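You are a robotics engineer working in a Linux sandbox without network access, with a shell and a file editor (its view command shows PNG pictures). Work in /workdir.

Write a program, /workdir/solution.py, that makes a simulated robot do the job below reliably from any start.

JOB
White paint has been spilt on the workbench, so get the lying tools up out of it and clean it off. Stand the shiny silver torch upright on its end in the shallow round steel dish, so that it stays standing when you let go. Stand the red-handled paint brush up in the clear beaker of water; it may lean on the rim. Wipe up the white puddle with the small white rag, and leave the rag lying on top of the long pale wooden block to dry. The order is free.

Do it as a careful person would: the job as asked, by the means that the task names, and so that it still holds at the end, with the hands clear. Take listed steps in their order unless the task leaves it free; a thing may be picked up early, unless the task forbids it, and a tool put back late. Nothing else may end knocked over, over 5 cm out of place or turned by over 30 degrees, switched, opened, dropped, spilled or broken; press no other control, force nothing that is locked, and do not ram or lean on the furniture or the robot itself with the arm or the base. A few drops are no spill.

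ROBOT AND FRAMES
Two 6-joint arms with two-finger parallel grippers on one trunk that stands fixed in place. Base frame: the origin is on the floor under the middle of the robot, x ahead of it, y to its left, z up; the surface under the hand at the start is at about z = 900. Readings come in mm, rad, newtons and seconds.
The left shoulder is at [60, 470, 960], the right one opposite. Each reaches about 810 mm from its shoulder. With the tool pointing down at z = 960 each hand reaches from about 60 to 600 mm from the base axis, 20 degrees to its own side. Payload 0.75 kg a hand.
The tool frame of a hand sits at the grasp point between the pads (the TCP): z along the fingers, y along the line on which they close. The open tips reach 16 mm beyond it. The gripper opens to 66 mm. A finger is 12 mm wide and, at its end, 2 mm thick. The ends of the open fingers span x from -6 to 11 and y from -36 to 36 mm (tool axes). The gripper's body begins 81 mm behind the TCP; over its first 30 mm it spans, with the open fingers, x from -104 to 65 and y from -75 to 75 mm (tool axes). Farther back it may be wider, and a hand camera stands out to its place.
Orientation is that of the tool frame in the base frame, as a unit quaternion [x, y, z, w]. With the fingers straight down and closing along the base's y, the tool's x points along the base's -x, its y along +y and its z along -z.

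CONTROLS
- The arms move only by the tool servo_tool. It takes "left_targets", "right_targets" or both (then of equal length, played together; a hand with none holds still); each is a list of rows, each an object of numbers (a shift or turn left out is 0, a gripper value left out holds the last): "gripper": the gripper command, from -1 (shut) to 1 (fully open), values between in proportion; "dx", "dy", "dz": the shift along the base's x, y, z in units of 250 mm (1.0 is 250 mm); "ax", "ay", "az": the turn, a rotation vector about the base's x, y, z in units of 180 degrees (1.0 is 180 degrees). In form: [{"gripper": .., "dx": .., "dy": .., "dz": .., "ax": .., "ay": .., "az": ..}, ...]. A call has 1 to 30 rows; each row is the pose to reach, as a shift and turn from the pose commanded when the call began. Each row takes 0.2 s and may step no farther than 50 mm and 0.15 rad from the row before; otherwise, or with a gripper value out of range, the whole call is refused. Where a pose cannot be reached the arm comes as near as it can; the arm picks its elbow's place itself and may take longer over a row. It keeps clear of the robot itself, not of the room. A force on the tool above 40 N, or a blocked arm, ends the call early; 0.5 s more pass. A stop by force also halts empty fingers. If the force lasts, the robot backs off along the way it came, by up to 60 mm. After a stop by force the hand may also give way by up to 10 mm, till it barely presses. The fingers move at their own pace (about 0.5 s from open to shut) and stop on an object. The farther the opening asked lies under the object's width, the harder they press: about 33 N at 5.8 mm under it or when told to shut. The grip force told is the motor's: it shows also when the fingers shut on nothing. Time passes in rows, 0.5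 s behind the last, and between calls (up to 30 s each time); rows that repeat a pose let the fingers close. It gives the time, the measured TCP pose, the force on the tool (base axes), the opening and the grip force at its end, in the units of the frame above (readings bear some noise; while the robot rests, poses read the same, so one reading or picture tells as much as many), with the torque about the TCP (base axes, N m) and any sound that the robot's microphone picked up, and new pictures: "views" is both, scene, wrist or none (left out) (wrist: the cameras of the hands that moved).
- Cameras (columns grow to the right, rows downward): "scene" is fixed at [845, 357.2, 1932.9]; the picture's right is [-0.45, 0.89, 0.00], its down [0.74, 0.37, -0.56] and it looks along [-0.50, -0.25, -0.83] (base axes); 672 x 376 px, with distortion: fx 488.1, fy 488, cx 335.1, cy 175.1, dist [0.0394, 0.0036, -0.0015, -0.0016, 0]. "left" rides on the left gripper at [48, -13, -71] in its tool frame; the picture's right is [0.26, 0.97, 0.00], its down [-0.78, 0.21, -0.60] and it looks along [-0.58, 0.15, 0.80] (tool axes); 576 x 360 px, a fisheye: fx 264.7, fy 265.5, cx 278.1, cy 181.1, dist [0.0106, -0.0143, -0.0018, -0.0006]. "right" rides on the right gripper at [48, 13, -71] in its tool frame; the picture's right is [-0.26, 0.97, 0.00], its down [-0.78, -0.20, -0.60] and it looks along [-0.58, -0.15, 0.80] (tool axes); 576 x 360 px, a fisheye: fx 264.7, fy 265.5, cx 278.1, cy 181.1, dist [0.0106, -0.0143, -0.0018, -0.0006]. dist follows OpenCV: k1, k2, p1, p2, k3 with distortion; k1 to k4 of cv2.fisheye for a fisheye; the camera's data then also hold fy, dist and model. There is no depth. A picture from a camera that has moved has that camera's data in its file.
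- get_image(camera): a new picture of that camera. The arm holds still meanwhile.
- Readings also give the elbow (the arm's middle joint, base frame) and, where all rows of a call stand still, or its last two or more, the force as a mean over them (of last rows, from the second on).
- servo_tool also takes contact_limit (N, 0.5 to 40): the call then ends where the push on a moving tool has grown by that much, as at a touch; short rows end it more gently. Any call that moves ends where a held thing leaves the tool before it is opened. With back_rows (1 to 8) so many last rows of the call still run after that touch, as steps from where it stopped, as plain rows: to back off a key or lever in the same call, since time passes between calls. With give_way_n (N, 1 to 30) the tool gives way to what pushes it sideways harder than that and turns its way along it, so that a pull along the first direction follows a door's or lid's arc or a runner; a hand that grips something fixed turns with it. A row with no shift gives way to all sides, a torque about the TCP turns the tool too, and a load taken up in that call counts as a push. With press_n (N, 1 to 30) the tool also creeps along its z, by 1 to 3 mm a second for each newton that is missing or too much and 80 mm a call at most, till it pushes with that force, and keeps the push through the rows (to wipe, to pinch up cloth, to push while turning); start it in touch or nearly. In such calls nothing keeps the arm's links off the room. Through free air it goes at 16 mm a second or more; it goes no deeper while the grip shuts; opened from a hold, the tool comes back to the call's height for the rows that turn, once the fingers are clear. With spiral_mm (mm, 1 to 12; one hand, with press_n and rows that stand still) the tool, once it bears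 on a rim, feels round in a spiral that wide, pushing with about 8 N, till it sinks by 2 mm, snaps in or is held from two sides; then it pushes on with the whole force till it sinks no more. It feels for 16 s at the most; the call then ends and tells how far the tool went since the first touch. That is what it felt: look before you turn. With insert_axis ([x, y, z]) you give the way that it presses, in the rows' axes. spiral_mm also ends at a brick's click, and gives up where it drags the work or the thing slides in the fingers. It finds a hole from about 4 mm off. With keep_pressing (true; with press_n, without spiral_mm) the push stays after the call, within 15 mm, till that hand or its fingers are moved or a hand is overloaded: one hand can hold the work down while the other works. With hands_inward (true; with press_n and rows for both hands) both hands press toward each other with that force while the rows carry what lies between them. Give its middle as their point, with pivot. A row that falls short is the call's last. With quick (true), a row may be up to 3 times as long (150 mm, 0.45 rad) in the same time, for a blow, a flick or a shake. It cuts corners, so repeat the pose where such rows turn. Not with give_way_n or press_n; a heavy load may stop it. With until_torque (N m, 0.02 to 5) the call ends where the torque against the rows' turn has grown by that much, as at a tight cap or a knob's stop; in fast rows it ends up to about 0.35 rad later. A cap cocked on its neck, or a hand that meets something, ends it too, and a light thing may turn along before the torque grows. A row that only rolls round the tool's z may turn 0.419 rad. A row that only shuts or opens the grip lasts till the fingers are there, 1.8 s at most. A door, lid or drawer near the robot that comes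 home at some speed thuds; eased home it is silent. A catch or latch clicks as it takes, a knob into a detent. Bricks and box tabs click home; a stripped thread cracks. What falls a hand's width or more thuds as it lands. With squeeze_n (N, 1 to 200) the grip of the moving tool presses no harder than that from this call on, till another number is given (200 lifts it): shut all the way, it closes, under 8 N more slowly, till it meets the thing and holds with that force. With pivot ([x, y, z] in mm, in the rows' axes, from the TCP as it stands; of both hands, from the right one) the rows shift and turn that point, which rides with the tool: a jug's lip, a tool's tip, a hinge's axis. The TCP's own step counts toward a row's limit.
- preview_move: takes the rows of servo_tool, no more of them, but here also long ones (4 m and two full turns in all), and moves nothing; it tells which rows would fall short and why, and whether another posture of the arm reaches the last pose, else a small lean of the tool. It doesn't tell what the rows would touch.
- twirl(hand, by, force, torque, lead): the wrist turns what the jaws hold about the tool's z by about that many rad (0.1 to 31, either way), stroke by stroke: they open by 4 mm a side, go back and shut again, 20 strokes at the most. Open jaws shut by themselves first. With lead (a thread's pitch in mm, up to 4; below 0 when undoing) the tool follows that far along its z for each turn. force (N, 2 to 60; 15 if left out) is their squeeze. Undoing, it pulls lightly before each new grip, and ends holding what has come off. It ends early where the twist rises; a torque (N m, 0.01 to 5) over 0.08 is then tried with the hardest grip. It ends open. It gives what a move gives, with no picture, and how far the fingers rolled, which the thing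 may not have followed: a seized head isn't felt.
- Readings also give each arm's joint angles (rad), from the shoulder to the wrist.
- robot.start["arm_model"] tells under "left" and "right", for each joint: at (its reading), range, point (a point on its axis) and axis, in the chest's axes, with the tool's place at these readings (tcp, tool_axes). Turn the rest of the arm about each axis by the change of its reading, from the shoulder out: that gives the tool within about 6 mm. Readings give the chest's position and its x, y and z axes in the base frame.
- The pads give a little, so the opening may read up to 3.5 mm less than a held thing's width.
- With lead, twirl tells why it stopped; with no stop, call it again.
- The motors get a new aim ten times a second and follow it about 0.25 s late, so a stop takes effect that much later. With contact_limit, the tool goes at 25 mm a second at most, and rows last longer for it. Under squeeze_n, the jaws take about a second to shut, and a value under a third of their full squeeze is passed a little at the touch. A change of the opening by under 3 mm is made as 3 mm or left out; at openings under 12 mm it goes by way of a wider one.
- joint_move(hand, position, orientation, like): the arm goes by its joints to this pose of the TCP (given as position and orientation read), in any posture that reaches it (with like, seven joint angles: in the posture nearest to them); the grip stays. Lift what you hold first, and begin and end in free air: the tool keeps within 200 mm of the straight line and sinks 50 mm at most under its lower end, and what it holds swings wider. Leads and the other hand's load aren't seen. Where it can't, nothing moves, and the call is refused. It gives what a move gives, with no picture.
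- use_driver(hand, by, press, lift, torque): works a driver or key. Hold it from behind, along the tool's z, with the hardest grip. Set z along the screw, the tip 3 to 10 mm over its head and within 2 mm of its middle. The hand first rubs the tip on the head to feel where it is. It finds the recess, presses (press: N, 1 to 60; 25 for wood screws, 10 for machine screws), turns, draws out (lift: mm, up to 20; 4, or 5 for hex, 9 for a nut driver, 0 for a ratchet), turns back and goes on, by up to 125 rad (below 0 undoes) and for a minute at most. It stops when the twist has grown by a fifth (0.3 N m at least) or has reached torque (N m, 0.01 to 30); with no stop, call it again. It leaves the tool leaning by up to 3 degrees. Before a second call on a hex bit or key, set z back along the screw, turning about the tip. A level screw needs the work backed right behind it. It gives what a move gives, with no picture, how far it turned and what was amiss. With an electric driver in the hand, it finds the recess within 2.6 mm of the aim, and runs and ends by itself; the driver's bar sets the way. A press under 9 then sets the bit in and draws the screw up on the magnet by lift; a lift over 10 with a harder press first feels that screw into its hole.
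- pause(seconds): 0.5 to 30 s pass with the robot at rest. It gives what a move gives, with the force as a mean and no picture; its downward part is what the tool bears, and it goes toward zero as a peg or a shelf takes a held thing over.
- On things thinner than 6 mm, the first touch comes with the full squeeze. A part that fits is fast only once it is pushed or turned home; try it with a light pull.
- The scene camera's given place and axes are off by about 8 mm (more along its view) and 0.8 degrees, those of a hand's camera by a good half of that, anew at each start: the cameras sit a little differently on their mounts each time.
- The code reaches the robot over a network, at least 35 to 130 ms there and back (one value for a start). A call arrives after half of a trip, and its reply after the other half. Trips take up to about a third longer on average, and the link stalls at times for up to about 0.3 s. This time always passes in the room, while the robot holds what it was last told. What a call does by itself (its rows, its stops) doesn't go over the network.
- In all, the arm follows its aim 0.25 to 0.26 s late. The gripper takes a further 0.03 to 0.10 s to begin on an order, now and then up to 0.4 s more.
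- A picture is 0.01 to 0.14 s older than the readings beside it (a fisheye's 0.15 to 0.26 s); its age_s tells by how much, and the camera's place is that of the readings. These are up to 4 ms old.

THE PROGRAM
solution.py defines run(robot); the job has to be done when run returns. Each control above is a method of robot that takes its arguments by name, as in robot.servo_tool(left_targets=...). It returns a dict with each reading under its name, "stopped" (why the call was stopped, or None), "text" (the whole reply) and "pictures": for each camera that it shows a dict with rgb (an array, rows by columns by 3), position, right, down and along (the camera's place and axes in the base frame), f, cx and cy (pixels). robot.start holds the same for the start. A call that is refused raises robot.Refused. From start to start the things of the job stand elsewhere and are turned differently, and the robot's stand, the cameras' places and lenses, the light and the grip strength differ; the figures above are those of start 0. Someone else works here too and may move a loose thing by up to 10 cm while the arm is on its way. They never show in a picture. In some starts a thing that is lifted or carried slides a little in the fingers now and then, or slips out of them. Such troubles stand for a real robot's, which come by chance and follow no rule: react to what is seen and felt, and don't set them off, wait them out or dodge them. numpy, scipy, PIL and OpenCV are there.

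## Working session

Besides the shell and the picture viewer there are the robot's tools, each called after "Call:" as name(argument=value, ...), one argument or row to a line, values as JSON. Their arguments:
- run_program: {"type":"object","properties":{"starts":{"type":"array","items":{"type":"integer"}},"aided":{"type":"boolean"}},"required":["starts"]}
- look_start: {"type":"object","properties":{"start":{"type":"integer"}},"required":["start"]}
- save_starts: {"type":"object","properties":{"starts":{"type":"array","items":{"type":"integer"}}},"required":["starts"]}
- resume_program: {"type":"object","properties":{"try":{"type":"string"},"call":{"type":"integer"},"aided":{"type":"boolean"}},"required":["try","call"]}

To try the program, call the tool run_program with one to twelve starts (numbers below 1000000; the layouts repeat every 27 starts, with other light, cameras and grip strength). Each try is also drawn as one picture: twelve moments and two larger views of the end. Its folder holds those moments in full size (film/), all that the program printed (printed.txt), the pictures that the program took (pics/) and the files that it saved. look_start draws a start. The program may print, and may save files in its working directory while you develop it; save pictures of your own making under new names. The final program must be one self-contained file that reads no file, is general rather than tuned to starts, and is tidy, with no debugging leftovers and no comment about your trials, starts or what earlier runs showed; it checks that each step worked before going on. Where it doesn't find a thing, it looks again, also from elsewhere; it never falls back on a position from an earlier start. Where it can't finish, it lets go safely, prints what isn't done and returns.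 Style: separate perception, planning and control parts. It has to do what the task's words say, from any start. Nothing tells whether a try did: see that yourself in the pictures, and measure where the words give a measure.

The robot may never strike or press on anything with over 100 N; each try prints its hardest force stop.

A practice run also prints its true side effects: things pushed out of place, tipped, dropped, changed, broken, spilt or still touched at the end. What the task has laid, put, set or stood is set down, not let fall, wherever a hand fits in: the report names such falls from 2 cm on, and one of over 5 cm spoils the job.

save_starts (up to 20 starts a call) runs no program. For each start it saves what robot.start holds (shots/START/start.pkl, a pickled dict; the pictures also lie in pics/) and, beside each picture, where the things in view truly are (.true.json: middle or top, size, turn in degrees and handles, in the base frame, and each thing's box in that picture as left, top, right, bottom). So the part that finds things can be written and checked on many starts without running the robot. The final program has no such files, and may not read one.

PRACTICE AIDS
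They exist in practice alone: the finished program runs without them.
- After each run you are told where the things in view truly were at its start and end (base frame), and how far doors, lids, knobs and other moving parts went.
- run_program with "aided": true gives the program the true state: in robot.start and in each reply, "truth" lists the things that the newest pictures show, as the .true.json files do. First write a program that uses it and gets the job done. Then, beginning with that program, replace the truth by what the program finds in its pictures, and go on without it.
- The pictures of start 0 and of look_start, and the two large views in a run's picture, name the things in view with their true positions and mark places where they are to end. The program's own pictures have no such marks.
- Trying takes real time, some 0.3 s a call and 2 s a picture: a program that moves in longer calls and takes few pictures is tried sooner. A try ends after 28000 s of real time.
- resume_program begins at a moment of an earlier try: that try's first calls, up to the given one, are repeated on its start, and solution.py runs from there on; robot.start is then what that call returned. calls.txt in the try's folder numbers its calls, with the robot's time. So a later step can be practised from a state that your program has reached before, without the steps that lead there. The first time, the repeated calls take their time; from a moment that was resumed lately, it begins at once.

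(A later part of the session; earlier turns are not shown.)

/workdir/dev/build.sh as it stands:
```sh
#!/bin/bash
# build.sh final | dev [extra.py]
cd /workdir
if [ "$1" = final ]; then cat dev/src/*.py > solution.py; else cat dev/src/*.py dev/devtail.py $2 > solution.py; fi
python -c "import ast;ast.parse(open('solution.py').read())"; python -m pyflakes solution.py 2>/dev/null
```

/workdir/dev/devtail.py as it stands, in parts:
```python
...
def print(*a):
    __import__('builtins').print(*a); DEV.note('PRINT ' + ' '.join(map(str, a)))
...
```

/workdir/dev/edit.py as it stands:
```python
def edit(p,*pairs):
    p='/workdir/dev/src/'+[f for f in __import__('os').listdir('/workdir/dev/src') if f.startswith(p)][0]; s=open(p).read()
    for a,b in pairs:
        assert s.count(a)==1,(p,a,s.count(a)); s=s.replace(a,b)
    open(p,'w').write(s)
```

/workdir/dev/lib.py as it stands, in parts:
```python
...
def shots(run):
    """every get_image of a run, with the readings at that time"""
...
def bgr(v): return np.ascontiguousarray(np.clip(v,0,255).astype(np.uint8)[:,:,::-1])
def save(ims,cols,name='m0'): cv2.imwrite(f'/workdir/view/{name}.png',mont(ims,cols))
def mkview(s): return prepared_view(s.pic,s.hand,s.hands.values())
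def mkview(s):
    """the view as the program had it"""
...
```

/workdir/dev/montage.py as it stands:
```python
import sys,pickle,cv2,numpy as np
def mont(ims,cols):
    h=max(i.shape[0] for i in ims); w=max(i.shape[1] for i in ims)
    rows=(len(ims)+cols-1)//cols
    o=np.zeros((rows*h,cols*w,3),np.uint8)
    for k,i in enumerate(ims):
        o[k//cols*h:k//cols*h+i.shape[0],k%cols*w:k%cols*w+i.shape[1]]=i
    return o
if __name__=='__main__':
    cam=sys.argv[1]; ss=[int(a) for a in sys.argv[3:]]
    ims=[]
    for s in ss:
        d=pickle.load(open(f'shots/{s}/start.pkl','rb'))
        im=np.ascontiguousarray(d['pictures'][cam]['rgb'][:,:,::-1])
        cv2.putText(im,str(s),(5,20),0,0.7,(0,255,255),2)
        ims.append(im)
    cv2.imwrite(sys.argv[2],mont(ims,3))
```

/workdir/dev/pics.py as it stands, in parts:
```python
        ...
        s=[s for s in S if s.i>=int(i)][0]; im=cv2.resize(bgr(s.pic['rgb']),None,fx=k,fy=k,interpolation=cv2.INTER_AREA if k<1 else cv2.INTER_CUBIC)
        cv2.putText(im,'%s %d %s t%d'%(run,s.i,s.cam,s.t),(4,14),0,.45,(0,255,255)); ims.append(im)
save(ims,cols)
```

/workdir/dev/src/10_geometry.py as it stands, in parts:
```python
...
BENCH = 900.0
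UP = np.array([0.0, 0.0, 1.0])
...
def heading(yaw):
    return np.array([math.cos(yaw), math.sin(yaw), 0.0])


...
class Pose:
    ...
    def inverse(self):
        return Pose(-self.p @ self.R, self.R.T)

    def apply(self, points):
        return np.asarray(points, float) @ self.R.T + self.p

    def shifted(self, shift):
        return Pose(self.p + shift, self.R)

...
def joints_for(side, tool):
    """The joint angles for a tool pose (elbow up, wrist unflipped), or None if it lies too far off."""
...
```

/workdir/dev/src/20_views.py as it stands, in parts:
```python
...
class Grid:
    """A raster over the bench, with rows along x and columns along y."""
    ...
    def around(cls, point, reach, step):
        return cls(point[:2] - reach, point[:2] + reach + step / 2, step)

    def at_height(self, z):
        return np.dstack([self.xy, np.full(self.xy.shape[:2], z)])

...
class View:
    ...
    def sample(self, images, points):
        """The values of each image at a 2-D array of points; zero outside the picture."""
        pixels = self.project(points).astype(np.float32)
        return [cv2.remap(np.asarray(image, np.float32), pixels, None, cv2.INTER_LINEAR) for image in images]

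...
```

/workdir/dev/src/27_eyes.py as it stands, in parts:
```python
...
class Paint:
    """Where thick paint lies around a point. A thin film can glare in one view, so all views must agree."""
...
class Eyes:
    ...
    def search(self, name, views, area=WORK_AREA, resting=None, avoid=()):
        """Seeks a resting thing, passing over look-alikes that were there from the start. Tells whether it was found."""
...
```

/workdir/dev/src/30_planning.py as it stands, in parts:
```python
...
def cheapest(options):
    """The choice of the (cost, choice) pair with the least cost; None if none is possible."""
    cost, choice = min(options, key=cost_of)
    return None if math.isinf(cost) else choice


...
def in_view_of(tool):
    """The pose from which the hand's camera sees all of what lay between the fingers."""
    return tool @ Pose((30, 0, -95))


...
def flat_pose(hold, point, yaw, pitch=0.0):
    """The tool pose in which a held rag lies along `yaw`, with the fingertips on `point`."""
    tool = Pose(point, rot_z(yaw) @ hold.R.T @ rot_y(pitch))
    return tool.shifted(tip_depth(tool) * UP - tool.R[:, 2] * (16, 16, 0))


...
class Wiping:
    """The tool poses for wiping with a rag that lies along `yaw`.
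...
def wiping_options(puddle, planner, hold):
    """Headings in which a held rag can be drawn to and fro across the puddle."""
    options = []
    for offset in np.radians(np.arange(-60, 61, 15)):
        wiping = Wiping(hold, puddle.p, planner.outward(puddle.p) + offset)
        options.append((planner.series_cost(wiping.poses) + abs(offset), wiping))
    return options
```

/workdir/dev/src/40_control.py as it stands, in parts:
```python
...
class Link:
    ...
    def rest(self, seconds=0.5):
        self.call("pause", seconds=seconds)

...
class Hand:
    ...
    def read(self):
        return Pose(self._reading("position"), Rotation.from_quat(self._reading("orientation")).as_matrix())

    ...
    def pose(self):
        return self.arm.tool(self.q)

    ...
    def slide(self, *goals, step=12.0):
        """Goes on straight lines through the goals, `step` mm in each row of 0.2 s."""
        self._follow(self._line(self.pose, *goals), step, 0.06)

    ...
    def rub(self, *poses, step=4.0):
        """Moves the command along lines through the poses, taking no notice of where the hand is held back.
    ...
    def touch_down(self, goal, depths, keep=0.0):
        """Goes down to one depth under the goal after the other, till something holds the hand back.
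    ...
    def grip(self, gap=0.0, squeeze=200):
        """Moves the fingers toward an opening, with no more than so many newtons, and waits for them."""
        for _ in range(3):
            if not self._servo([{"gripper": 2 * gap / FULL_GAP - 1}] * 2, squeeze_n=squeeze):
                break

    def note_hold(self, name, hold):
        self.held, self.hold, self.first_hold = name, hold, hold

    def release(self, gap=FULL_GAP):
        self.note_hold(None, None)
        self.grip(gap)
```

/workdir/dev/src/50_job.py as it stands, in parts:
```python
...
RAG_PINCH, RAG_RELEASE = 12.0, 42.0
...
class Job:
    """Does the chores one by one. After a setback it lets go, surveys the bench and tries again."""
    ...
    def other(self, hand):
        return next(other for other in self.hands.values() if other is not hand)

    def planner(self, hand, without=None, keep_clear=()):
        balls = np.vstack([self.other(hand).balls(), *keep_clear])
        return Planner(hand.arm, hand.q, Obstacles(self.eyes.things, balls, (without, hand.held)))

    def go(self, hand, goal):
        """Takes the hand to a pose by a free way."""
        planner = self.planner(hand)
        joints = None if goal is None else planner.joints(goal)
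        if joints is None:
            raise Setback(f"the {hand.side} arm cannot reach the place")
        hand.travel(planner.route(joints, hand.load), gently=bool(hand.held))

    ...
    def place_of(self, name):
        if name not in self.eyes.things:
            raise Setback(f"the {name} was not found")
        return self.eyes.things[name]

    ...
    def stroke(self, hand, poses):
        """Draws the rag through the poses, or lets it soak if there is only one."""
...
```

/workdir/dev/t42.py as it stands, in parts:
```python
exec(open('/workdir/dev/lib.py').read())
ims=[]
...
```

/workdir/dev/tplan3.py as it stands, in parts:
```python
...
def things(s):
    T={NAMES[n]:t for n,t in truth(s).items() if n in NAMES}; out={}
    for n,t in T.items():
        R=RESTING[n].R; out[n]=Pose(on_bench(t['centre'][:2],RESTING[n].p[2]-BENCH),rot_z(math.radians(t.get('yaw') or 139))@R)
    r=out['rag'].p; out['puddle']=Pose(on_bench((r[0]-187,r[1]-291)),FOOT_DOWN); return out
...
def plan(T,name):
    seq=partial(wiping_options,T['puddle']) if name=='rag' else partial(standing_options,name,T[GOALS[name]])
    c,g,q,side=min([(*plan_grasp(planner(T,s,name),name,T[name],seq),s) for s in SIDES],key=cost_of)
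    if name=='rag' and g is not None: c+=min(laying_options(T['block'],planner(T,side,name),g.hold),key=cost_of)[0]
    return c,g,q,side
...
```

View /workdir/view/m0.png

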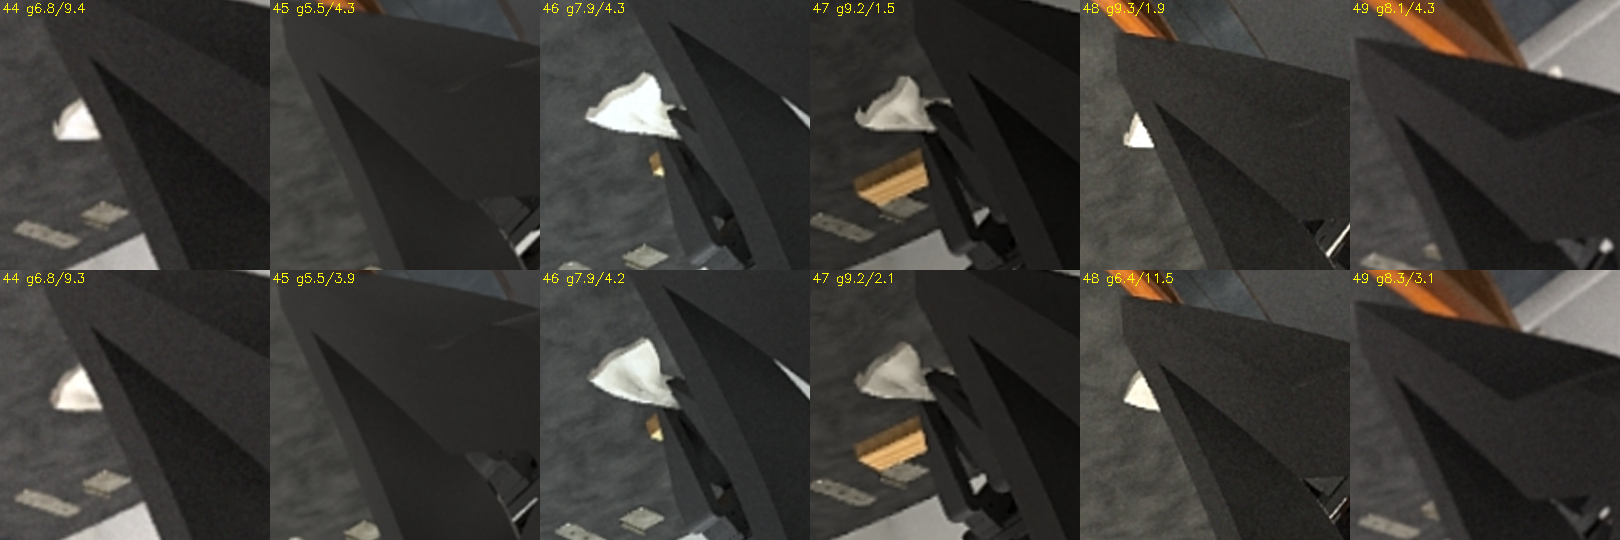

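```bash
cd /workdir; cat > dev/t43.py <<'E'
import glob,re,sys
for run in sorted(glob.glob('/workdir/runs/%s*'%sys.argv[1])):
    out=[];on=False
    for l in open(run+'/notes.txt'):
        if ' paint ' in l: on=True; out.append('|'+l.split()[3])
        elif 'grip 42' in l: on=False
        elif on and ' touch ' in l:
            e=re.search(r'err\[(.*?)\]',l)[1].split(); F=re.search(r'F\[(.*?)\]',l)[1].split(); out.append('%s/%s'%(e[2],F[2]))
        elif not on and 'grip 12' in l: out.append(l.split()[4])
    print(run[-2:],' '.join(out))
E
python dev/t43.py 040
```

```text
44 z899.9 |4270 -3.6/-7 -1.5/-8 |2842 1.6/-8 -0.6/-6 |2524 -2./-8 -1.9/-6 |1312 -1.2/-8 |916 0.6/-4 |929 -2.1/-9 |882 -0.6/-9 |837 -2.5/-10 |796 -2.8/-8 |792 -1.5/-8 |785 -1.6/-8 |554 -2.2/-5 |601 -0.1/-7 |583 -2./-9 |551 2.1/-11
45 z900.5 |4268 3./-7 5.8/-6 |4275 2.3/-9 1.8/-6 |3278 3./-9 1.6/-7 |2812 3.7/-8 4./-7 |1847 2.5/-9 |1577 1.7/-9 |1312 1.5/-8 |1217 2.9/-9 |1152 4.4/-9 |1125 2.9/-7 |1087 3.4/-8 |1053 3.5/-8 |979 5./-6 |979 4.4/-7 |916 2.5/-8 |853 1.9/-9 |826 2.8/-9 |819 3.8/-8 |812 3.4/-10 |808 2.6/-11
46 z897.0 |4298 -2.6/-8 -1.2/-4 |4072 0.7/-5 -2.5/-9 |1793 -0.5/-6 |1154 -2.3/-4 |608 -1.9/-6 |446 -2.5/-8 |468 0.8/-5 |349 -0.9/-8 |360 1.1/0 |315 2.5/-8 |331 -1.9/-7 |430 2.8/-6 |441 -1.8/-9
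47 z902.9 |4239 5.5/-3 6.6/-6 |2468 4.6/-8 3.1/-8 |1336 5.4/-8 |799 4.6/-7 |554 6.7/-8 |522 4.5/-8 |524 5.4/-7 |502 7.5/-5 |475 5.2/-8 |461 3.8/-8 |529 6.8/-8 |472 -0.7/-10
48 z897.5 |4444 0.4/-3 -0.5/-5 |3226 -0.2/-3 -0.5/-7 |1714 -0.1/-5 |1400 0.3/-3 |1044 1.2/-9 |889 1.4/-5 |765 0.4/-4 |585 -0.1/-6 |513 0.6/-4 |547 -0.1/-5 |529 0.6/-5 |526 0.1/-11
49 z898.4 |4208 -0.5/-2 -0.7/-8 |2956 -0.2/-4 -1.1/-5 |1778 4.2/-3 |1618 0.1/-6 |1350 0.9/-6 |1287 -0.6/-6 |1145 -0.3/-5 |1060 -1./-5 |864 1.8/-6 |839 0./-8 |801 -0.4/-7 |704 -1.2/-4 |662 3.3/-5 |688 0.3/-5 |630 -0.5/-6 |641 -1./-5 |569 3.4/-5 |644 -0.4/-7 |594 1.9/-6 |585 1.6/-9
```

```bash
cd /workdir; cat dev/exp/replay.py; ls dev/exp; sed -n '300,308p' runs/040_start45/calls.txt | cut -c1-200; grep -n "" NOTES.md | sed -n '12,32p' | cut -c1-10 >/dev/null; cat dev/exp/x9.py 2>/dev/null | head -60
```

```text
class Replay:
    def __init__(self, robot, run, n):
        self.robot, self.log, self.n, self.i = robot, pickle.load(open('/workdir/runs/%s/log.pkl' % run, 'rb'))[:n + 1], n, 0
        self.start, self.Refused = self.log[0][2], robot.Refused
    def __getattr__(self, name):
        def call(**k):
            if self.i >= self.n: return getattr(self.robot, name)(**k)
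            self.i += 1
            assert self.log[self.i][0] == name, (self.i, name, self.log[self.i][0])
            return self.log[self.i][2]
        return call
_run2 = run
def run(robot): _run2(Replay(robot, *REPLAY))
base.py
detour.py
e1.py
e2.py
e3.py
e4.py
e5.py
e6.py
e7.py
e8.py
e9.py
f1.py
mk.sh
replay.py
short.py
topple.py
w1.py
w2.py
w3.py
w4.py
x1.py
x2.py
x3.py
300 860.8 s servo_tool
301 861.9 s pause
302 862.0 s get_image
303 862.2 s get_image
304 867.8 s servo_tool
305 868.6 s servo_tool
306 869.3 s servo_tool
307 870.4 s pause
308 870.5 s get_image
```

```bash
cd /workdir; cat > dev/exp/y1.py <<'E'

REPLAY = ('040_start45', 303)
_wipe = Job.wipe
def wipe(self, hand):
    _wipe(self, hand)
    puddle, cameras = self.place_of("puddle"), (self.other(hand).side, "scene")
    wiping = cheapest(wiping_options(puddle, self.planner(hand), hand.hold))
    def look():
        self.go(hand, wiping.aside); return Paint(self.eyes.look(*cameras), puddle.p)
    paint = look()
    for count in range(3):
        along, across, _ = wiping.frame.inverse().apply(paint.deepest)
        sign = (1, -1, 1)[count]
        a = along - sign * 28
        self.stroke(hand, [wiping.at(a, across + d) for d in (-12, 12, -12, 12, 0)])
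        paint = look()
    along, across, _ = wiping.frame.inverse().apply(paint.deepest)
    seat = wiping.at(along - math.copysign(22, along), across)
    self.go(hand, seat.shifted(40 * UP)); hand.touch_down(seat, (4, 7, 10), keep=1)
    hand.slide(hand.pose.shifted(2 * UP), step=2)
    hold, at = hand.hold, hand.pose
    hand.release(RAG_RELEASE); hand.slide(hand.pose.shifted(25 * UP), in_view_of(hand.pose)); hand.release()
    self.eyes.look(hand.side)
    for _ in range(4): self.link.rest(30)
    self.eyes.look(hand.side)
    hand.touch_down(at.shifted(-2 * UP), (3, 6, 9), keep=3); hand.grip(RAG_PINCH); hand.grip(squeeze=2); hand.note_hold('rag', hold)
    hand.slide(hand.pose.shifted(12 * UP), step=4); hand.slide(hand.pose.shifted(60 * UP))
    look()
    1 / 0
Job.wipe = wipe
E
dev/build.sh dev "dev/exp/y1.py dev/exp/replay.py"
```

```text
(no output)
```

Call:
resume_program(
  try="040_start45",
  call=303,
  aided=true,
)

```text
start 45: the program ran to its end; ended at 1097 s after 70 calls; force stops 0; side effects: rag is still touched; picture: runs/041_start45/film.png
truly, at the start (base frame, mm): torch middle [455.0, 114.0, 922.0], turned -89.0 degrees; steel parts dish middle [598.0, 99.0, 921.0], turned 101.0 degrees; paint brush middle [428.0, -389.0, 908.0], turned 176.0 degrees; water beaker middle [512.0, -140.0, 960.0], turned -21.0 degrees; white rag middle [545.0, 241.0, 903.0], its own corners [[492.0, 257.0, 903.0], [564.0, 193.0, 903.0], [597.0, 223.0, 903.0], [525.0, 287.0, 903.0]], 100% lying open; maple offcut middle [390.0, 522.0, 910.0], turned -20.0 degrees; guitar neck middle [154.0, -771.0, 992.0], turned -21.0 degrees; inner neck holder bar middle [209.0, -807.0, 1020.0], turned to -0.0 degrees (shut 0.0, open 110.0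); sanding block middle [578.0, -539.0, 910.0], turned -42.0 degrees; sixth tuning peg middle [-14.0, -662.0, 975.0], turned to 0.0 degrees (shut 0.0, open 360.0); high E guitar string middle [274.0, -824.0, 944.0]; B guitar string middle [250.0, -821.0, 941.0]; outer neck holder bar middle [45.0, -746.0, 980.0], turned to 0.6 degrees (shut 0.0, open 110.0); G guitar string middle [232.0, -815.0, 933.0]; D guitar string middle [227.0, -820.0, 930.0]; A guitar string middle [232.0, -833.0, 932.0]
truly, at the end (base frame, mm): torch middle [593.0, 100.0, 996.0], turned -7.0 degrees; steel parts dish middle [598.0, 99.0, 921.0], turned 101.0 degrees; paint brush middle [428.0, -389.0, 908.0], turned 176.0 degrees; water beaker middle [512.0, -140.0, 960.0], turned -21.0 degrees; white rag middle [305.0, 51.0, 1042.0], its own corners [[283.0, 90.0, 1026.0], [306.0, 10.0, 1040.0], [325.0, 11.0, 1032.0], [305.0, 87.0, 1026.0]], 48% lying open; maple offcut middle [390.0, 522.0, 910.0], turned -20.0 degrees; pliers middle [622.0, -120.0, 908.0], turned -98.0 degrees
truly, parts that move: inner neck holder bar turns from 0 (shut) to 110 (open) degrees: -0 at the start, -0 to -0 on the way, -0 at the end; sixth tuning peg turns from 0 (shut) to 360 (open) degrees: 0 at the start, 0 to 0 on the way, 0 at the end; outer neck holder bar turns from 0 (shut) to 110 (open) degrees: 0.6 at the start, 0.6 to 0.6 on the way, 0.6 at the end; fifth tuning peg turns from 0 (shut) to 360 (open) degrees: 0 at the start, 0 to 0 on the way, 0 at the end; cleaner start key slides from 0 (shut) to 2 (open) mm: -0 at the start, -0 to -0 on the way, -0 at the end; cleaner lid turns from 0 (shut) to 105 (open) degrees: -0 at the start, -0 to -0 on the way, -0 at the end; buffing wheel turns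 from 0 (shut) to 360 (open) degrees: 0 at the start, 0 to 0 on the way, 0 at the end; kitchen scale tare button slides from 0 (shut) to 2 (open) mm: -0 at the start, -0 to -0 on the way, -0 at the end
```

```bash
cd /workdir; grep -E "paint|grip" runs/041_start45/notes.txt | tail -12 | cut -c1-100; cat > dev/t44.py <<'E'
exec(open('/workdir/dev/lib.py').read())
run=sys.argv[1]; S=shots(run); ims=[]
for k,s in enumerate(S):
    if s.i>=int(sys.argv[2]) and s.cam!='scene':
        c=np.array(s.ex['things']['puddle'][0]); v=mkview(s); g=Grid.around(c,80,0.5)
        im=bgr(v.sample([v.colour*50],g.at_height(BENCH))[0]); cv2.putText(im,'%d %s t%d'%(s.i,s.cam,s.t),(2,12),0,.42,(0,255,255)); ims.append(im)
save(ims,4)
E
python dev/t44.py runs/041_start45 305
```

```text
282 t776 paint 819 at[363 -85] l F[  7 -13   2] g5.5/3.9
293 t819 paint 812 at[363 -85] l F[  7 -14   4] g5.5/4.3
304 t862 paint 808 at[363 -85] l F[  7 -14   3] g5.5/3.9
308 t884 paint 806 at[363 -85] l F[ 1 -4  6] g5.5/3.9
319 t903 paint 781 at[363 -85] l F[  8 -16   3] g5.5/3.8
331 t921 paint 774 at[363 -85] l F[  9 -16   5] g5.5/4.3
343 t942 paint 781 at[363 -85] l F[  7 -13   1] g5.5/4.1
350 t952 grip 42.0 z905.6 l F[ 1 -1 -7] g41.6/0.1
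352 t956 grip 66.0 z972.8 l F[ 10 -16   2] g65.6/0.1
367 t1089 grip 12.0 z901.7 l F[-1  4  0] g12.3/1.6
368 t1090 grip 0 z901.7 l F[-1  3 -1] g12.3/1.3
374 t1096 paint 711 at[363 -84] l F[  7 -13   3] g9.9/4.3
```

View /workdir/view/m0.png

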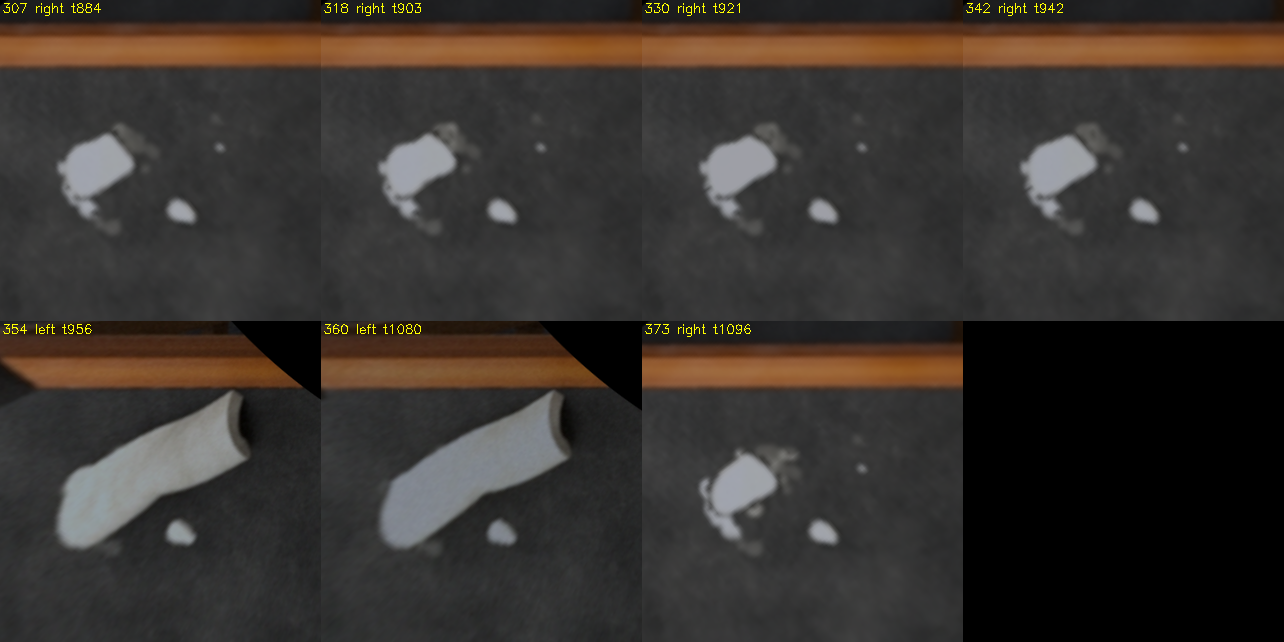

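```bash
cd /workdir; cat > dev/exp/y2.py <<'E'

REPLAY = ('040_start45', 303)
_wipe = Job.wipe
def wipe(self, hand):
    _wipe(self, hand)
    puddle, cameras = self.place_of("puddle"), (self.other(hand).side, "scene")
    wiping = cheapest(wiping_options(puddle, self.planner(hand), hand.hold))
    def look():
        self.go(hand, wiping.aside); return Paint(self.eyes.look(*cameras), puddle.p)
    paint = look()
    for d in (-12, 12, -12, 12):
        along, across, _ = wiping.frame.inverse().apply(paint.deepest)
        self.stroke(hand, [wiping.at(along - math.copysign(28, along), across + d)])
        paint = look()
    for d in (-1, 1, -1):
        along, across, _ = wiping.frame.inverse().apply(paint.deepest)
        poses = [wiping.at(along - math.copysign(28, along), across + d * k) for k in (34, 4)]
        self.go(hand, poses[0].shifted(40 * UP)); hand.touch_down(poses[0], (4, 7, 10), keep=1)
        hand.rub(*[pose.shifted((hand.pose.p[2] - poses[0].p[2] - 1) * UP) for pose in poses], step=0.6)
        self.link.rest(20)
        hand.slide(hand.pose.shifted(45 * UP))
        paint = look()
    1 / 0
Job.wipe = wipe
E
dev/build.sh dev "dev/exp/y2.py dev/exp/replay.py"
```

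```text
(no output)
```

Call:
resume_program(
  try="040_start45",
  call=303,
  aided=true,
)

```text
start 45: the program ran to its end; ended at 1174 s after 81 calls; force stops 0; side effects: rag is still touched; picture: runs/042_start45/film.png
truly, at the start (base frame, mm): torch middle [455.0, 114.0, 922.0], turned -89.0 degrees; steel parts dish middle [598.0, 99.0, 921.0], turned 101.0 degrees; paint brush middle [428.0, -389.0, 908.0], turned 176.0 degrees; water beaker middle [512.0, -140.0, 960.0], turned -21.0 degrees; white rag middle [545.0, 241.0, 903.0], its own corners [[492.0, 257.0, 903.0], [564.0, 193.0, 903.0], [597.0, 223.0, 903.0], [525.0, 287.0, 903.0]], 100% lying open; maple offcut middle [390.0, 522.0, 910.0], turned -20.0 degrees; guitar neck middle [154.0, -771.0, 992.0], turned -21.0 degrees; inner neck holder bar middle [209.0, -807.0, 1020.0], turned to -0.0 degrees (shut 0.0, open 110.0); sanding block middle [578.0, -539.0, 910.0], turned -42.0 degrees; sixth tuning peg middle [-14.0, -662.0, 975.0], turned to 0.0 degrees (shut 0.0, open 360.0); high E guitar string middle [274.0, -824.0, 944.0]; B guitar string middle [250.0, -821.0, 941.0]; outer neck holder bar middle [45.0, -746.0, 980.0], turned to 0.6 degrees (shut 0.0, open 110.0); G guitar string middle [232.0, -815.0, 933.0]; D guitar string middle [227.0, -820.0, 930.0]; A guitar string middle [232.0, -833.0, 932.0]
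truly, at the end (base frame, mm): torch middle [593.0, 100.0, 996.0], turned -7.0 degrees; steel parts dish middle [598.0, 99.0, 921.0], turned 101.0 degrees; paint brush middle [428.0, -389.0, 908.0], turned 176.0 degrees; water beaker middle [512.0, -140.0, 960.0], turned -21.0 degrees; white rag middle [304.0, 58.0, 1046.0], its own corners [[276.0, 97.0, 1031.0], [315.0, 19.0, 1037.0], [332.0, 19.0, 1041.0], [299.0, 98.0, 1032.0]], 44% lying open; maple offcut middle [390.0, 522.0, 910.0], turned -20.0 degrees; pliers middle [622.0, -120.0, 908.0], turned -98.0 degrees
truly, parts that move: inner neck holder bar turns from 0 (shut) to 110 (open) degrees: -0 at the start, -0 to -0 on the way, -0 at the end; sixth tuning peg turns from 0 (shut) to 360 (open) degrees: 0 at the start, 0 to 0 on the way, 0 at the end; outer neck holder bar turns from 0 (shut) to 110 (open) degrees: 0.6 at the start, 0.6 to 0.6 on the way, 0.6 at the end; cleaner start key slides from 0 (shut) to 2 (open) mm: -0 at the start, -0 to -0 on the way, -0 at the end
```

```bash
cd /workdir; grep -E "paint|grip" runs/042_start45/notes.txt | tail -8 | cut -c1-100; python dev/t44.py runs/042_start45 305
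```

```text
308 t883 paint 808 at[363 -85] l F[ 1 -5  6] g5.5/3.9
318 t924 paint 799 at[363 -85] l F[  8 -16   3] g5.5/4.4
328 t966 paint 806 at[363 -85] l F[  8 -15   4] g5.5/3.7
338 t1007 paint 796 at[363 -85] l F[  8 -15   3] g5.5/4.3
348 t1049 paint 796 at[363 -85] l F[  7 -13   2] g5.7/3.5
360 t1090 paint 792 at[363 -85] l F[  5 -10  -1] g5.7/4.1
373 t1133 paint 792 at[363 -85] l F[  6 -12   1] g5.7/3.6
385 t1174 paint 792 at[363 -85] l F[  5 -12   0] g5.7/3.7
```

View /workdir/view/m0.png

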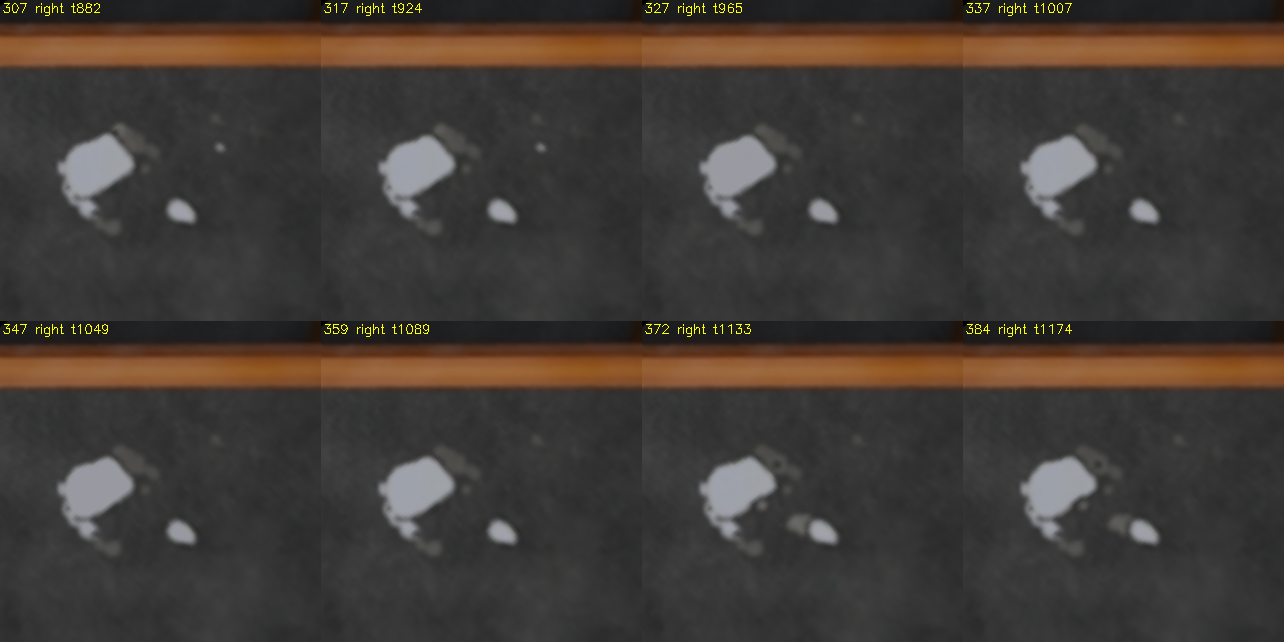

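```bash
cd /workdir; cat > dev/exp/y3.py <<'E'

REPLAY = ('040_start45', 303)
_wipe = Job.wipe
def wipe(self, hand):
    _wipe(self, hand)
    puddle, cameras = self.place_of("puddle"), (self.other(hand).side, "scene")
    wiping = cheapest(wiping_options(puddle, self.planner(hand), hand.hold))
    def look():
        self.go(hand, wiping.aside); return Paint(self.eyes.look(*cameras), puddle.p)
    paint = look()
    for pitch, d in ((.25, 0), (.25, 8), (.25, -8), (.45, 0), (.45, 8), (.45, -8), (.45, 0)):
        along, across, _ = wiping.frame.inverse().apply(paint.deepest)
        s = math.copysign(1, along)
        pose = flat_pose(hand.hold, wiping.frame.apply((along - s * 36, across + d, 0)), wiping.frame.yaw, s * pitch)
        self.go(hand, pose.shifted(40 * UP)); hand.touch_down(pose, (4, 7, 10), keep=1)
        self.link.rest(30)
        if d == 0: self.eyes.look(cameras[0])
        hand.slide(hand.pose.shifted(45 * UP))
        paint = look()
    1 / 0
Job.wipe = wipe
E
dev/build.sh dev "dev/exp/y3.py dev/exp/replay.py"
```

```text
(no output)
```

Call:
resume_program(
  try="040_start45",
  call=303,
  aided=true,
)

```text
start 45: the program ran to its end; ended at 1182 s after 86 calls; force stops 0; side effects: rag is still touched; picture: runs/043_start45/film.png
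truly, at the start (base frame, mm): torch middle [455.0, 114.0, 922.0], turned -89.0 degrees; steel parts dish middle [598.0, 99.0, 921.0], turned 101.0 degrees; paint brush middle [428.0, -389.0, 908.0], turned 176.0 degrees; water beaker middle [512.0, -140.0, 960.0], turned -21.0 degrees; white rag middle [545.0, 241.0, 903.0], its own corners [[492.0, 257.0, 903.0], [564.0, 193.0, 903.0], [597.0, 223.0, 903.0], [525.0, 287.0, 903.0]], 100% lying open; maple offcut middle [390.0, 522.0, 910.0], turned -20.0 degrees; guitar neck middle [154.0, -771.0, 992.0], turned -21.0 degrees; inner neck holder bar middle [209.0, -807.0, 1020.0], turned to -0.0 degrees (shut 0.0, open 110.0); sanding block middle [578.0, -539.0, 910.0], turned -42.0 degrees; sixth tuning peg middle [-14.0, -662.0, 975.0], turned to 0.0 degrees (shut 0.0, open 360.0); high E guitar string middle [274.0, -824.0, 944.0]; B guitar string middle [250.0, -821.0, 941.0]; outer neck holder bar middle [45.0, -746.0, 980.0], turned to 0.6 degrees (shut 0.0, open 110.0); G guitar string middle [232.0, -815.0, 933.0]; D guitar string middle [227.0, -820.0, 930.0]; A guitar string middle [232.0, -833.0, 932.0]
truly, at the end (base frame, mm): torch middle [593.0, 100.0, 996.0], turned -7.0 degrees; steel parts dish middle [598.0, 99.0, 921.0], turned 101.0 degrees; paint brush middle [428.0, -389.0, 908.0], turned 176.0 degrees; water beaker middle [512.0, -140.0, 960.0], turned -21.0 degrees; white rag middle [299.0, 59.0, 1046.0], its own corners [[275.0, 98.0, 1028.0], [306.0, 20.0, 1042.0], [323.0, 18.0, 1048.0], [300.0, 97.0, 1030.0]], 43% lying open; maple offcut middle [390.0, 522.0, 910.0], turned -20.0 degrees; pliers middle [622.0, -120.0, 908.0], turned -98.0 degrees
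truly, parts that move: inner neck holder bar turns from 0 (shut) to 110 (open) degrees: -0 at the start, -0 to -0 on the way, -0 at the end; sixth tuning peg turns from 0 (shut) to 360 (open) degrees: 0 at the start, 0 to 0 on the way, 0 at the end; outer neck holder bar turns from 0 (shut) to 110 (open) degrees: 0.6 at the start, 0.6 to 0.6 on the way, 0.6 at the end; cleaner start key slides from 0 (shut) to 2 (open) mm: -0 at the start, -0 to -0 on the way, -0 at the end
```

```bash
cd /workdir; grep -E "paint|touch" runs/043_start45/notes.txt | tail -15 | cut -c1-100; python dev/t44.py runs/043_start45 305
```

```text
308 t883 paint 808 at[363 -85] l F[ 1 -4  6] g5.5/3.9
312 t889 touch True l err[-0.5  0.6  2. ][-0.3  0.1 -0.3] F[-2  5 -8] g5.5/4.5
320 t925 paint 778 at[363 -85] l F[  7 -16   5] g5.5/4.6
325 t932 touch True l err[ 0.1 -1.2  2. ][-0.5  0.1  0.3] F[ 2 -3 -6] g5.5/4.1
331 t967 paint 729 at[363 -85] l F[  8 -16   5] g5.5/4.4
337 t975 touch True l err[-1.5  3.8  3.1][ 0.4 -0.1  0. ] F[-1  4 -9] g5.5/4.4
343 t1010 paint 731 at[363 -85] l F[  8 -16   5] g5.5/4.2
348 t1017 touch True l err[-2.4  2.2  4.5][-0.1  0.3 -0.1] F[-15  29  -5] g5.5/4.2
356 t1054 paint 709 at[363 -85] l F[  7 -15   5] g5.5/4.4
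360 t1060 touch True l err[-1.2  1.2  5.6][-0.  -0.2 -0.1] F[-17  29  -7] g5.5/4.7
366 t1096 paint 740 at[363 -84] l F[  8 -16   5] g5.5/4.0
372 t1104 touch True l err[-0.8  1.7  3.1][ 0.4  0.  -0. ] F[-14  25  -2] g5.7/4.4
378 t1139 paint 718 at[362 -87] l F[  8 -16   4] g5.5/4.5
382 t1145 touch True l err[ 1.2 -1.2 11. ][-0.5 -0.6  0.3] F[-8 15 -9] g5.5/4.2
390 t1182 paint 702 at[363 -87] l F[  8 -16   5] g5.5/4.2
```

View /workdir/view/m0.png

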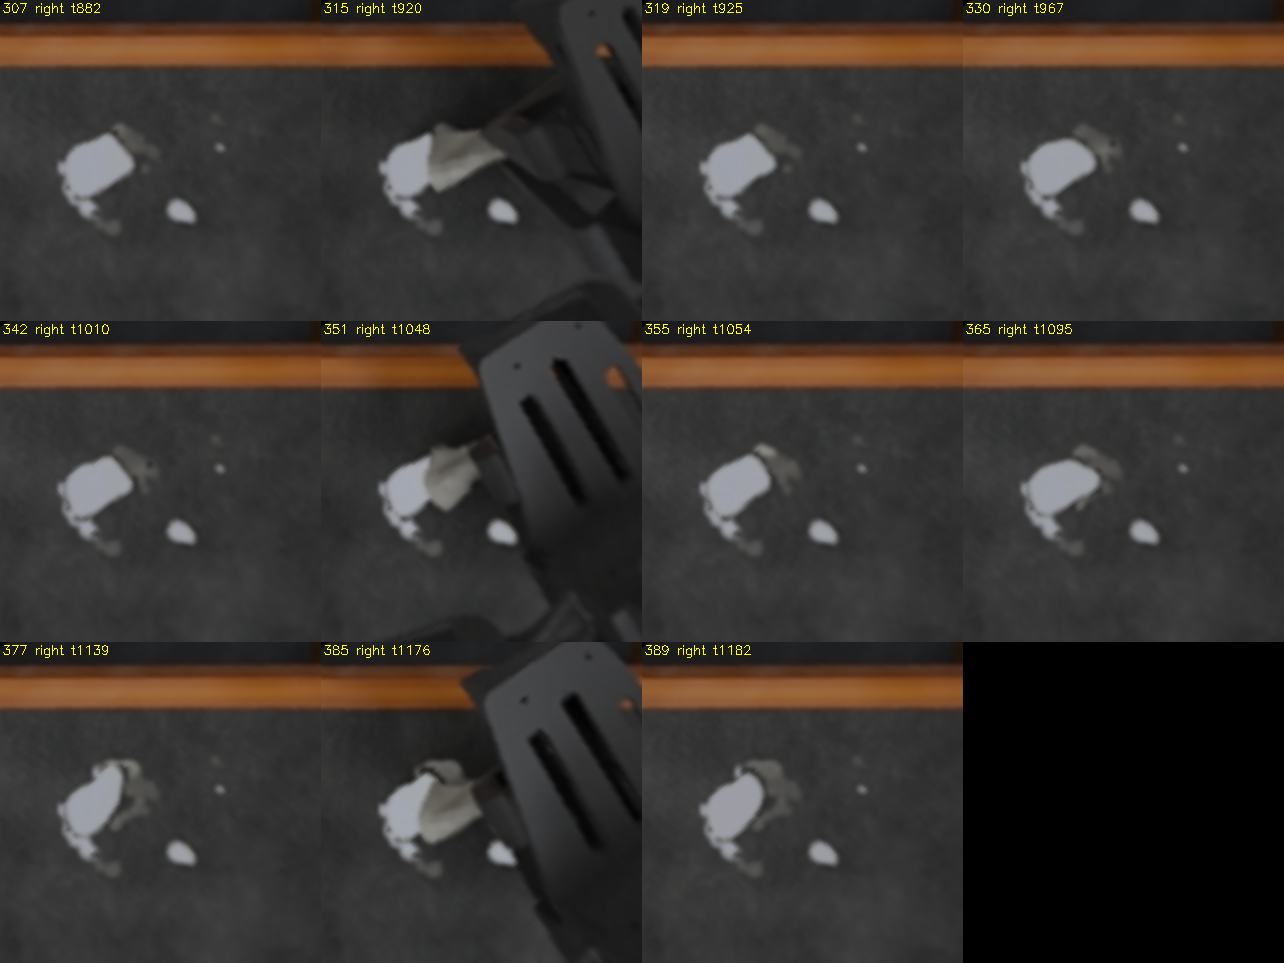

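```bash
cd /workdir; python - <<'E'
import sys; sys.path.insert(0,'dev')
from edit import edit
edit('30',('''    The rag is pinched at its middle, so it bears on the bench mostly with its two ends.
    The fingertips stay within REACH of the puddle's middle, as the bench may end just beyond.
    """

    REACH, END = 42.0, 33.0
''','''    The rag is pinched at its middle, so it bears on the bench mostly with its two ends.
    The pinch raises the far end, which a pitch of LEVEL makes up for.
    The fingertips stay within REACH of the puddle's middle, as the bench may end just beyond.
    """

    REACH, END = 42.0, 28.0
    LEVEL, DIP = 0.1, 0.15
'''),('''        self.poses = [self.at(*self.REACH * heading(quarter * math.pi / 2)[:2]) for quarter in range(4)]
''','''        self.poses = [self.at(*self.REACH * heading(quarter * math.pi / 2)[:2]) for quarter in range(1, 4)]
        self.poses.append(self.at(self.REACH - self.END, 0, self.DIP))
'''),('''    def at(self, along, across):''','''    def at(self, along, across, dip=0.0):'''),
('''self.frame.apply(offset), self.frame.yaw)''','''self.frame.apply(offset), self.frame.yaw, self.LEVEL + dip)'''),
('''        return self.at(along - math.copysign(self.END, along), across)''','''        end = math.copysign(1, along)
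        return self.at(along - end * self.END, across, end * self.DIP)'''))
E
cat dev/tplan3.py; cat dev/layouts.py | head -20
```

```text
exec(open('/workdir/dev/lib.py').read())
from layouts import truth
def things(s):
    T={NAMES[n]:t for n,t in truth(s).items() if n in NAMES}; out={}
    for n,t in T.items():
        R=RESTING[n].R; out[n]=Pose(on_bench(t['centre'][:2],RESTING[n].p[2]-BENCH),rot_z(math.radians(t.get('yaw') or 139))@R)
    r=out['rag'].p; out['puddle']=Pose(on_bench((r[0]-187,r[1]-291)),FOOT_DOWN); return out
PARK={s:joints_for(s,PARKED[s]) for s in SIDES}
def planner(T,side,without): return Planner(Calibration(side),PARK[side],Obstacles(T,arm_balls([s for s in SIDES if s!=side][0],PARK[[s for s in SIDES if s!=side][0]]),(without,)))
def plan(T,name):
    seq=partial(wiping_options,T['puddle']) if name=='rag' else partial(standing_options,name,T[GOALS[name]])
    c,g,q,side=min([(*plan_grasp(planner(T,s,name),name,T[name],seq),s) for s in SIDES],key=cost_of)
    if name=='rag' and g is not None: c+=min(laying_options(T['block'],planner(T,side,name),g.hold),key=cost_of)[0]
    return c,g,q,side
def moved(T,mv,rng,turn=0):
    for _ in range(200):
        U=dict(T); U[mv]=Pose(T[mv].p+heading(rng.uniform(0,6.3))*rng.uniform(40,100),rot_z(rng.uniform(-turn,turn))@T[mv].R)
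        if U[mv].p[0]<T['rag'].p[0]-240+VESSELS.get(mv,(25,))[0]: continue
        bl=moved_balls(U[mv],THING_BALLS[mv]) if mv in THING_BALLS else np.array([[*U[mv].p[:2],915,VESSELS[mv][0]]])
        if Obstacles(U,np.array([[0,0,0,1.]]),[mv]).clearance(bl,bench=False)>0: return U
if __name__=='__main__':
    name=sys.argv[1]; rng=np.random.default_rng(0); t=time.time()
    print(name,' '.join('%d:%s%.0f'%(s,r[3][0],r[0]) for s in range(27) for r in [plan(things(s),name)]),'%.0fs'%(time.time()-t))
    for mv in (name,GOALS[name]):
        cs=[]; bad=[]
        for k in range(81):
            U=moved(things(k%27),mv,rng,.4); c=plan(U,name)[0]; cs.append(c)
            if c>25: bad.append('%d:%s%d>%s c%.0f'%(k%27,U[name].p[:2].astype(int),math.degrees(U[name].yaw),U[GOALS[name]].p[:2].astype(int),c))
        cs=np.array(cs); print('  moved',mv,'inf',np.isinf(cs).sum(),'>10',(cs>10).sum(),'of',len(cs),'; '.join(bad))
import json,pickle,math
import numpy as np
def truth(s):
    T={}
    for c in ('scene','left','right'):
        for t in json.load(open(f'/workdir/shots/{s}/pics/000_{c}.true.json'))['things']: T.setdefault(t['name'],t)
    return T
if __name__=='__main__':
    for s in range(27):
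        T=truth(s); o='%2d'%s
        for n in ['torch','steel parts dish','paint brush','water beaker','white rag','maple offcut']:
            t=T.get(n); o+=' | -' if t is None else ' | %3d %4d'%tuple(t['centre'][:2])+(' %4d'%t['yaw'] if n in('torch','paint brush','maple offcut') else '')
        print(o)
    for s in (0,2):
        for n,t in truth(s).items():
            if 'string' in n or 'screw' in n and 'driver' not in n: continue
            if s==0 or n not in truth(0): print(s,n,t.get('centre'),t.get('size'),t.get('yaw'))
    print(truth(0)['torch'],truth(0)['paint brush'],truth(0)['steel parts dish'],truth(0)['water beaker'])
```

```bash
cd /workdir; python - <<'E'
import sys; sys.path.insert(0,'dev')
from edit import edit
edit('30',('for quarter in range(1, 4)]','for quarter in range(4)]'))
E
cat > /tmp/t45.py <<'E'
src=open('/workdir/dev/tplan3.py').read().split("if __name__")[0]; exec(src)
for lev,dip in ((0,0),(0.1,0.15)):
    Wiping.LEVEL,Wiping.DIP=lev,dip
    print(' '.join('%d:%s%.1f/%.1f/%.2f'%(s,r[3][0],r[0],math.asin(r[1].hold.R[2,0]),min(joints_for(r[3],p)[2] for p in r[2].poses)) for s in range(27) for r in [plan(things(s),'rag')]))
E
python /tmp/t45.py
```

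```text
0:l3.9/0.4/1.04 1:l1.6/0.6/1.18 2:l1.5/0.5/1.19 3:l3.3/0.6/1.16 4:l1.6/0.6/1.18 5:l4.3/0.6/0.95 6:l1.6/0.6/1.18 7:l1.6/0.6/1.33 8:l1.6/0.6/1.18 9:l2.0/0.5/1.03 10:l2.7/0.6/1.01 11:l2.1/0.7/1.13 12:l3.1/0.5/1.01 13:l5.7/0.5/1.01 14:l1.8/0.6/1.18 15:l2.7/0.7/1.16 16:l5.7/0.7/0.76 17:l2.3/0.7/1.11 18:l1.5/0.6/1.18 19:l3.7/0.5/0.83 20:l2.9/0.6/1.09 21:l2.7/0.7/1.16 22:l2.8/0.7/1.02 23:l1.4/0.5/1.19 24:l2.2/0.6/1.25 25:l3.1/0.6/1.09 26:l2.3/0.6/1.01
0:l4.0/0.5/1.00 1:l2.1/0.7/1.15 2:l1.7/0.6/1.16 3:l5.7/0.7/1.13 4:l1.9/0.7/1.15 5:l7.2/0.7/0.92 6:l1.9/0.7/1.15 7:l1.9/0.6/1.15 8:l1.9/0.7/1.15 9:l2.7/0.6/0.99 10:l3.9/0.7/0.99 11:l2.9/0.7/0.95 12:l3.3/0.6/0.97 13:l8.4/0.6/0.97 14:l2.5/0.6/0.99 15:l3.6/0.7/0.96 16:l8.9/0.8/0.74 17:l2.8/0.7/0.95 18:l1.8/0.7/1.15 19:l4.4/0.6/0.78 20:l3.8/0.7/1.07 21:l3.8/0.7/0.96 22:l3.4/0.7/0.92 23:l1.6/0.6/1.16 24:l2.8/0.7/1.23 25:l3.4/0.7/1.07 26:l3.3/0.7/0.99
```

```bash
cd /workdir; grep -E "^(30[5-9]|31[0-9]|32[0-9]|33[0-9]) " runs/040_start44/notes.txt | cut -c1-150; echo; grep -E "^(23[0-9]|24[0-9]|25[0-9]|26[0-9]|27[0-5]) " runs/040_start47/notes.txt | cut -c1-150
```

```text
308 t742 held brush m0.68 ch[ 5.6 -0.3 27.1][-2.1 20.3 -0.6] at[ 446 -404  949] y88 t19 d[-1  2  6] ty88.0 tt21
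317 t754 held brush m0.39 ch[28.1 -2.3 51.4][ 1.4 34.3  0.7] at[ 582  -55 1164] y73 t87 d[-5  6 11] ty31.0 tt104
317 t754 PRINT Setback: the brush does not sit well in the fingers.
318 t756 grip 66.0 z1124.7 l F[-2  2 -1] g65.6/0.1
331 t774 touch True r err[0.5 0.4 3.3][ 0.1 -0.1  0.3] F[-4 -1 -8] g26.6/17.1
332 t776 grip 66.0 z905.7 r F[ 0 -1 -5] g65.8/0.0

233 t600 reg right [-1  7  2][-0.1  0.3 -0.1] n67
233 t600 rest brush n3 l0 m0.72 at[ 474 -290  908] y-159 t-0 d[3 1 0] ty-159.0 tt0
236 t603 close brush True at[ 474 -291  908] y-160 t-0 d[3 0 0] ty-159.0 tt0
242 t610 touch True r err[ 1.1 -1.9 -3.9][ 0.2 -0.4 -0.3] F[-3 -1 -5] g66.0/0.0
243 t611 grip 0 z896.7 r F[-2 -2  0] g23.1/30.1
247 t615 held brush m0.63 ch[-3.7  2.7  1.2][-1.   5.3 -0.1] at[ 479 -300  976] y-147 t5 d[ 3 -4 -2] ty-154.0 tt0
254 t624 held brush m0.53 ch[ 3.8  2.7 -6.5][ -0.5 -14.8  -0.3] at[ 508 -137 1162] y-82 t59 d[ 7 -8  5] ty-104.0 tt74
254 t624 rest beaker n3 l0 m0.38 at[ 507 -139  900] y0 t90 d[ -3   1 -60] ty-150.0 tt0
254 t624 PRINT Setback: the beaker is out of reach.
255 t627 grip 66.0 z1128.0 l F[-2  1  0] g66.0/0.0
261 t638 touch True r err[ 0.2  1.6 25.6][-0.4 -0.1  0.4] F[  1   0 -10] g22.8/29.7
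262 t639 grip 66.0 z929.3 r F[ 1  2 -8] g66.0/0.1
```

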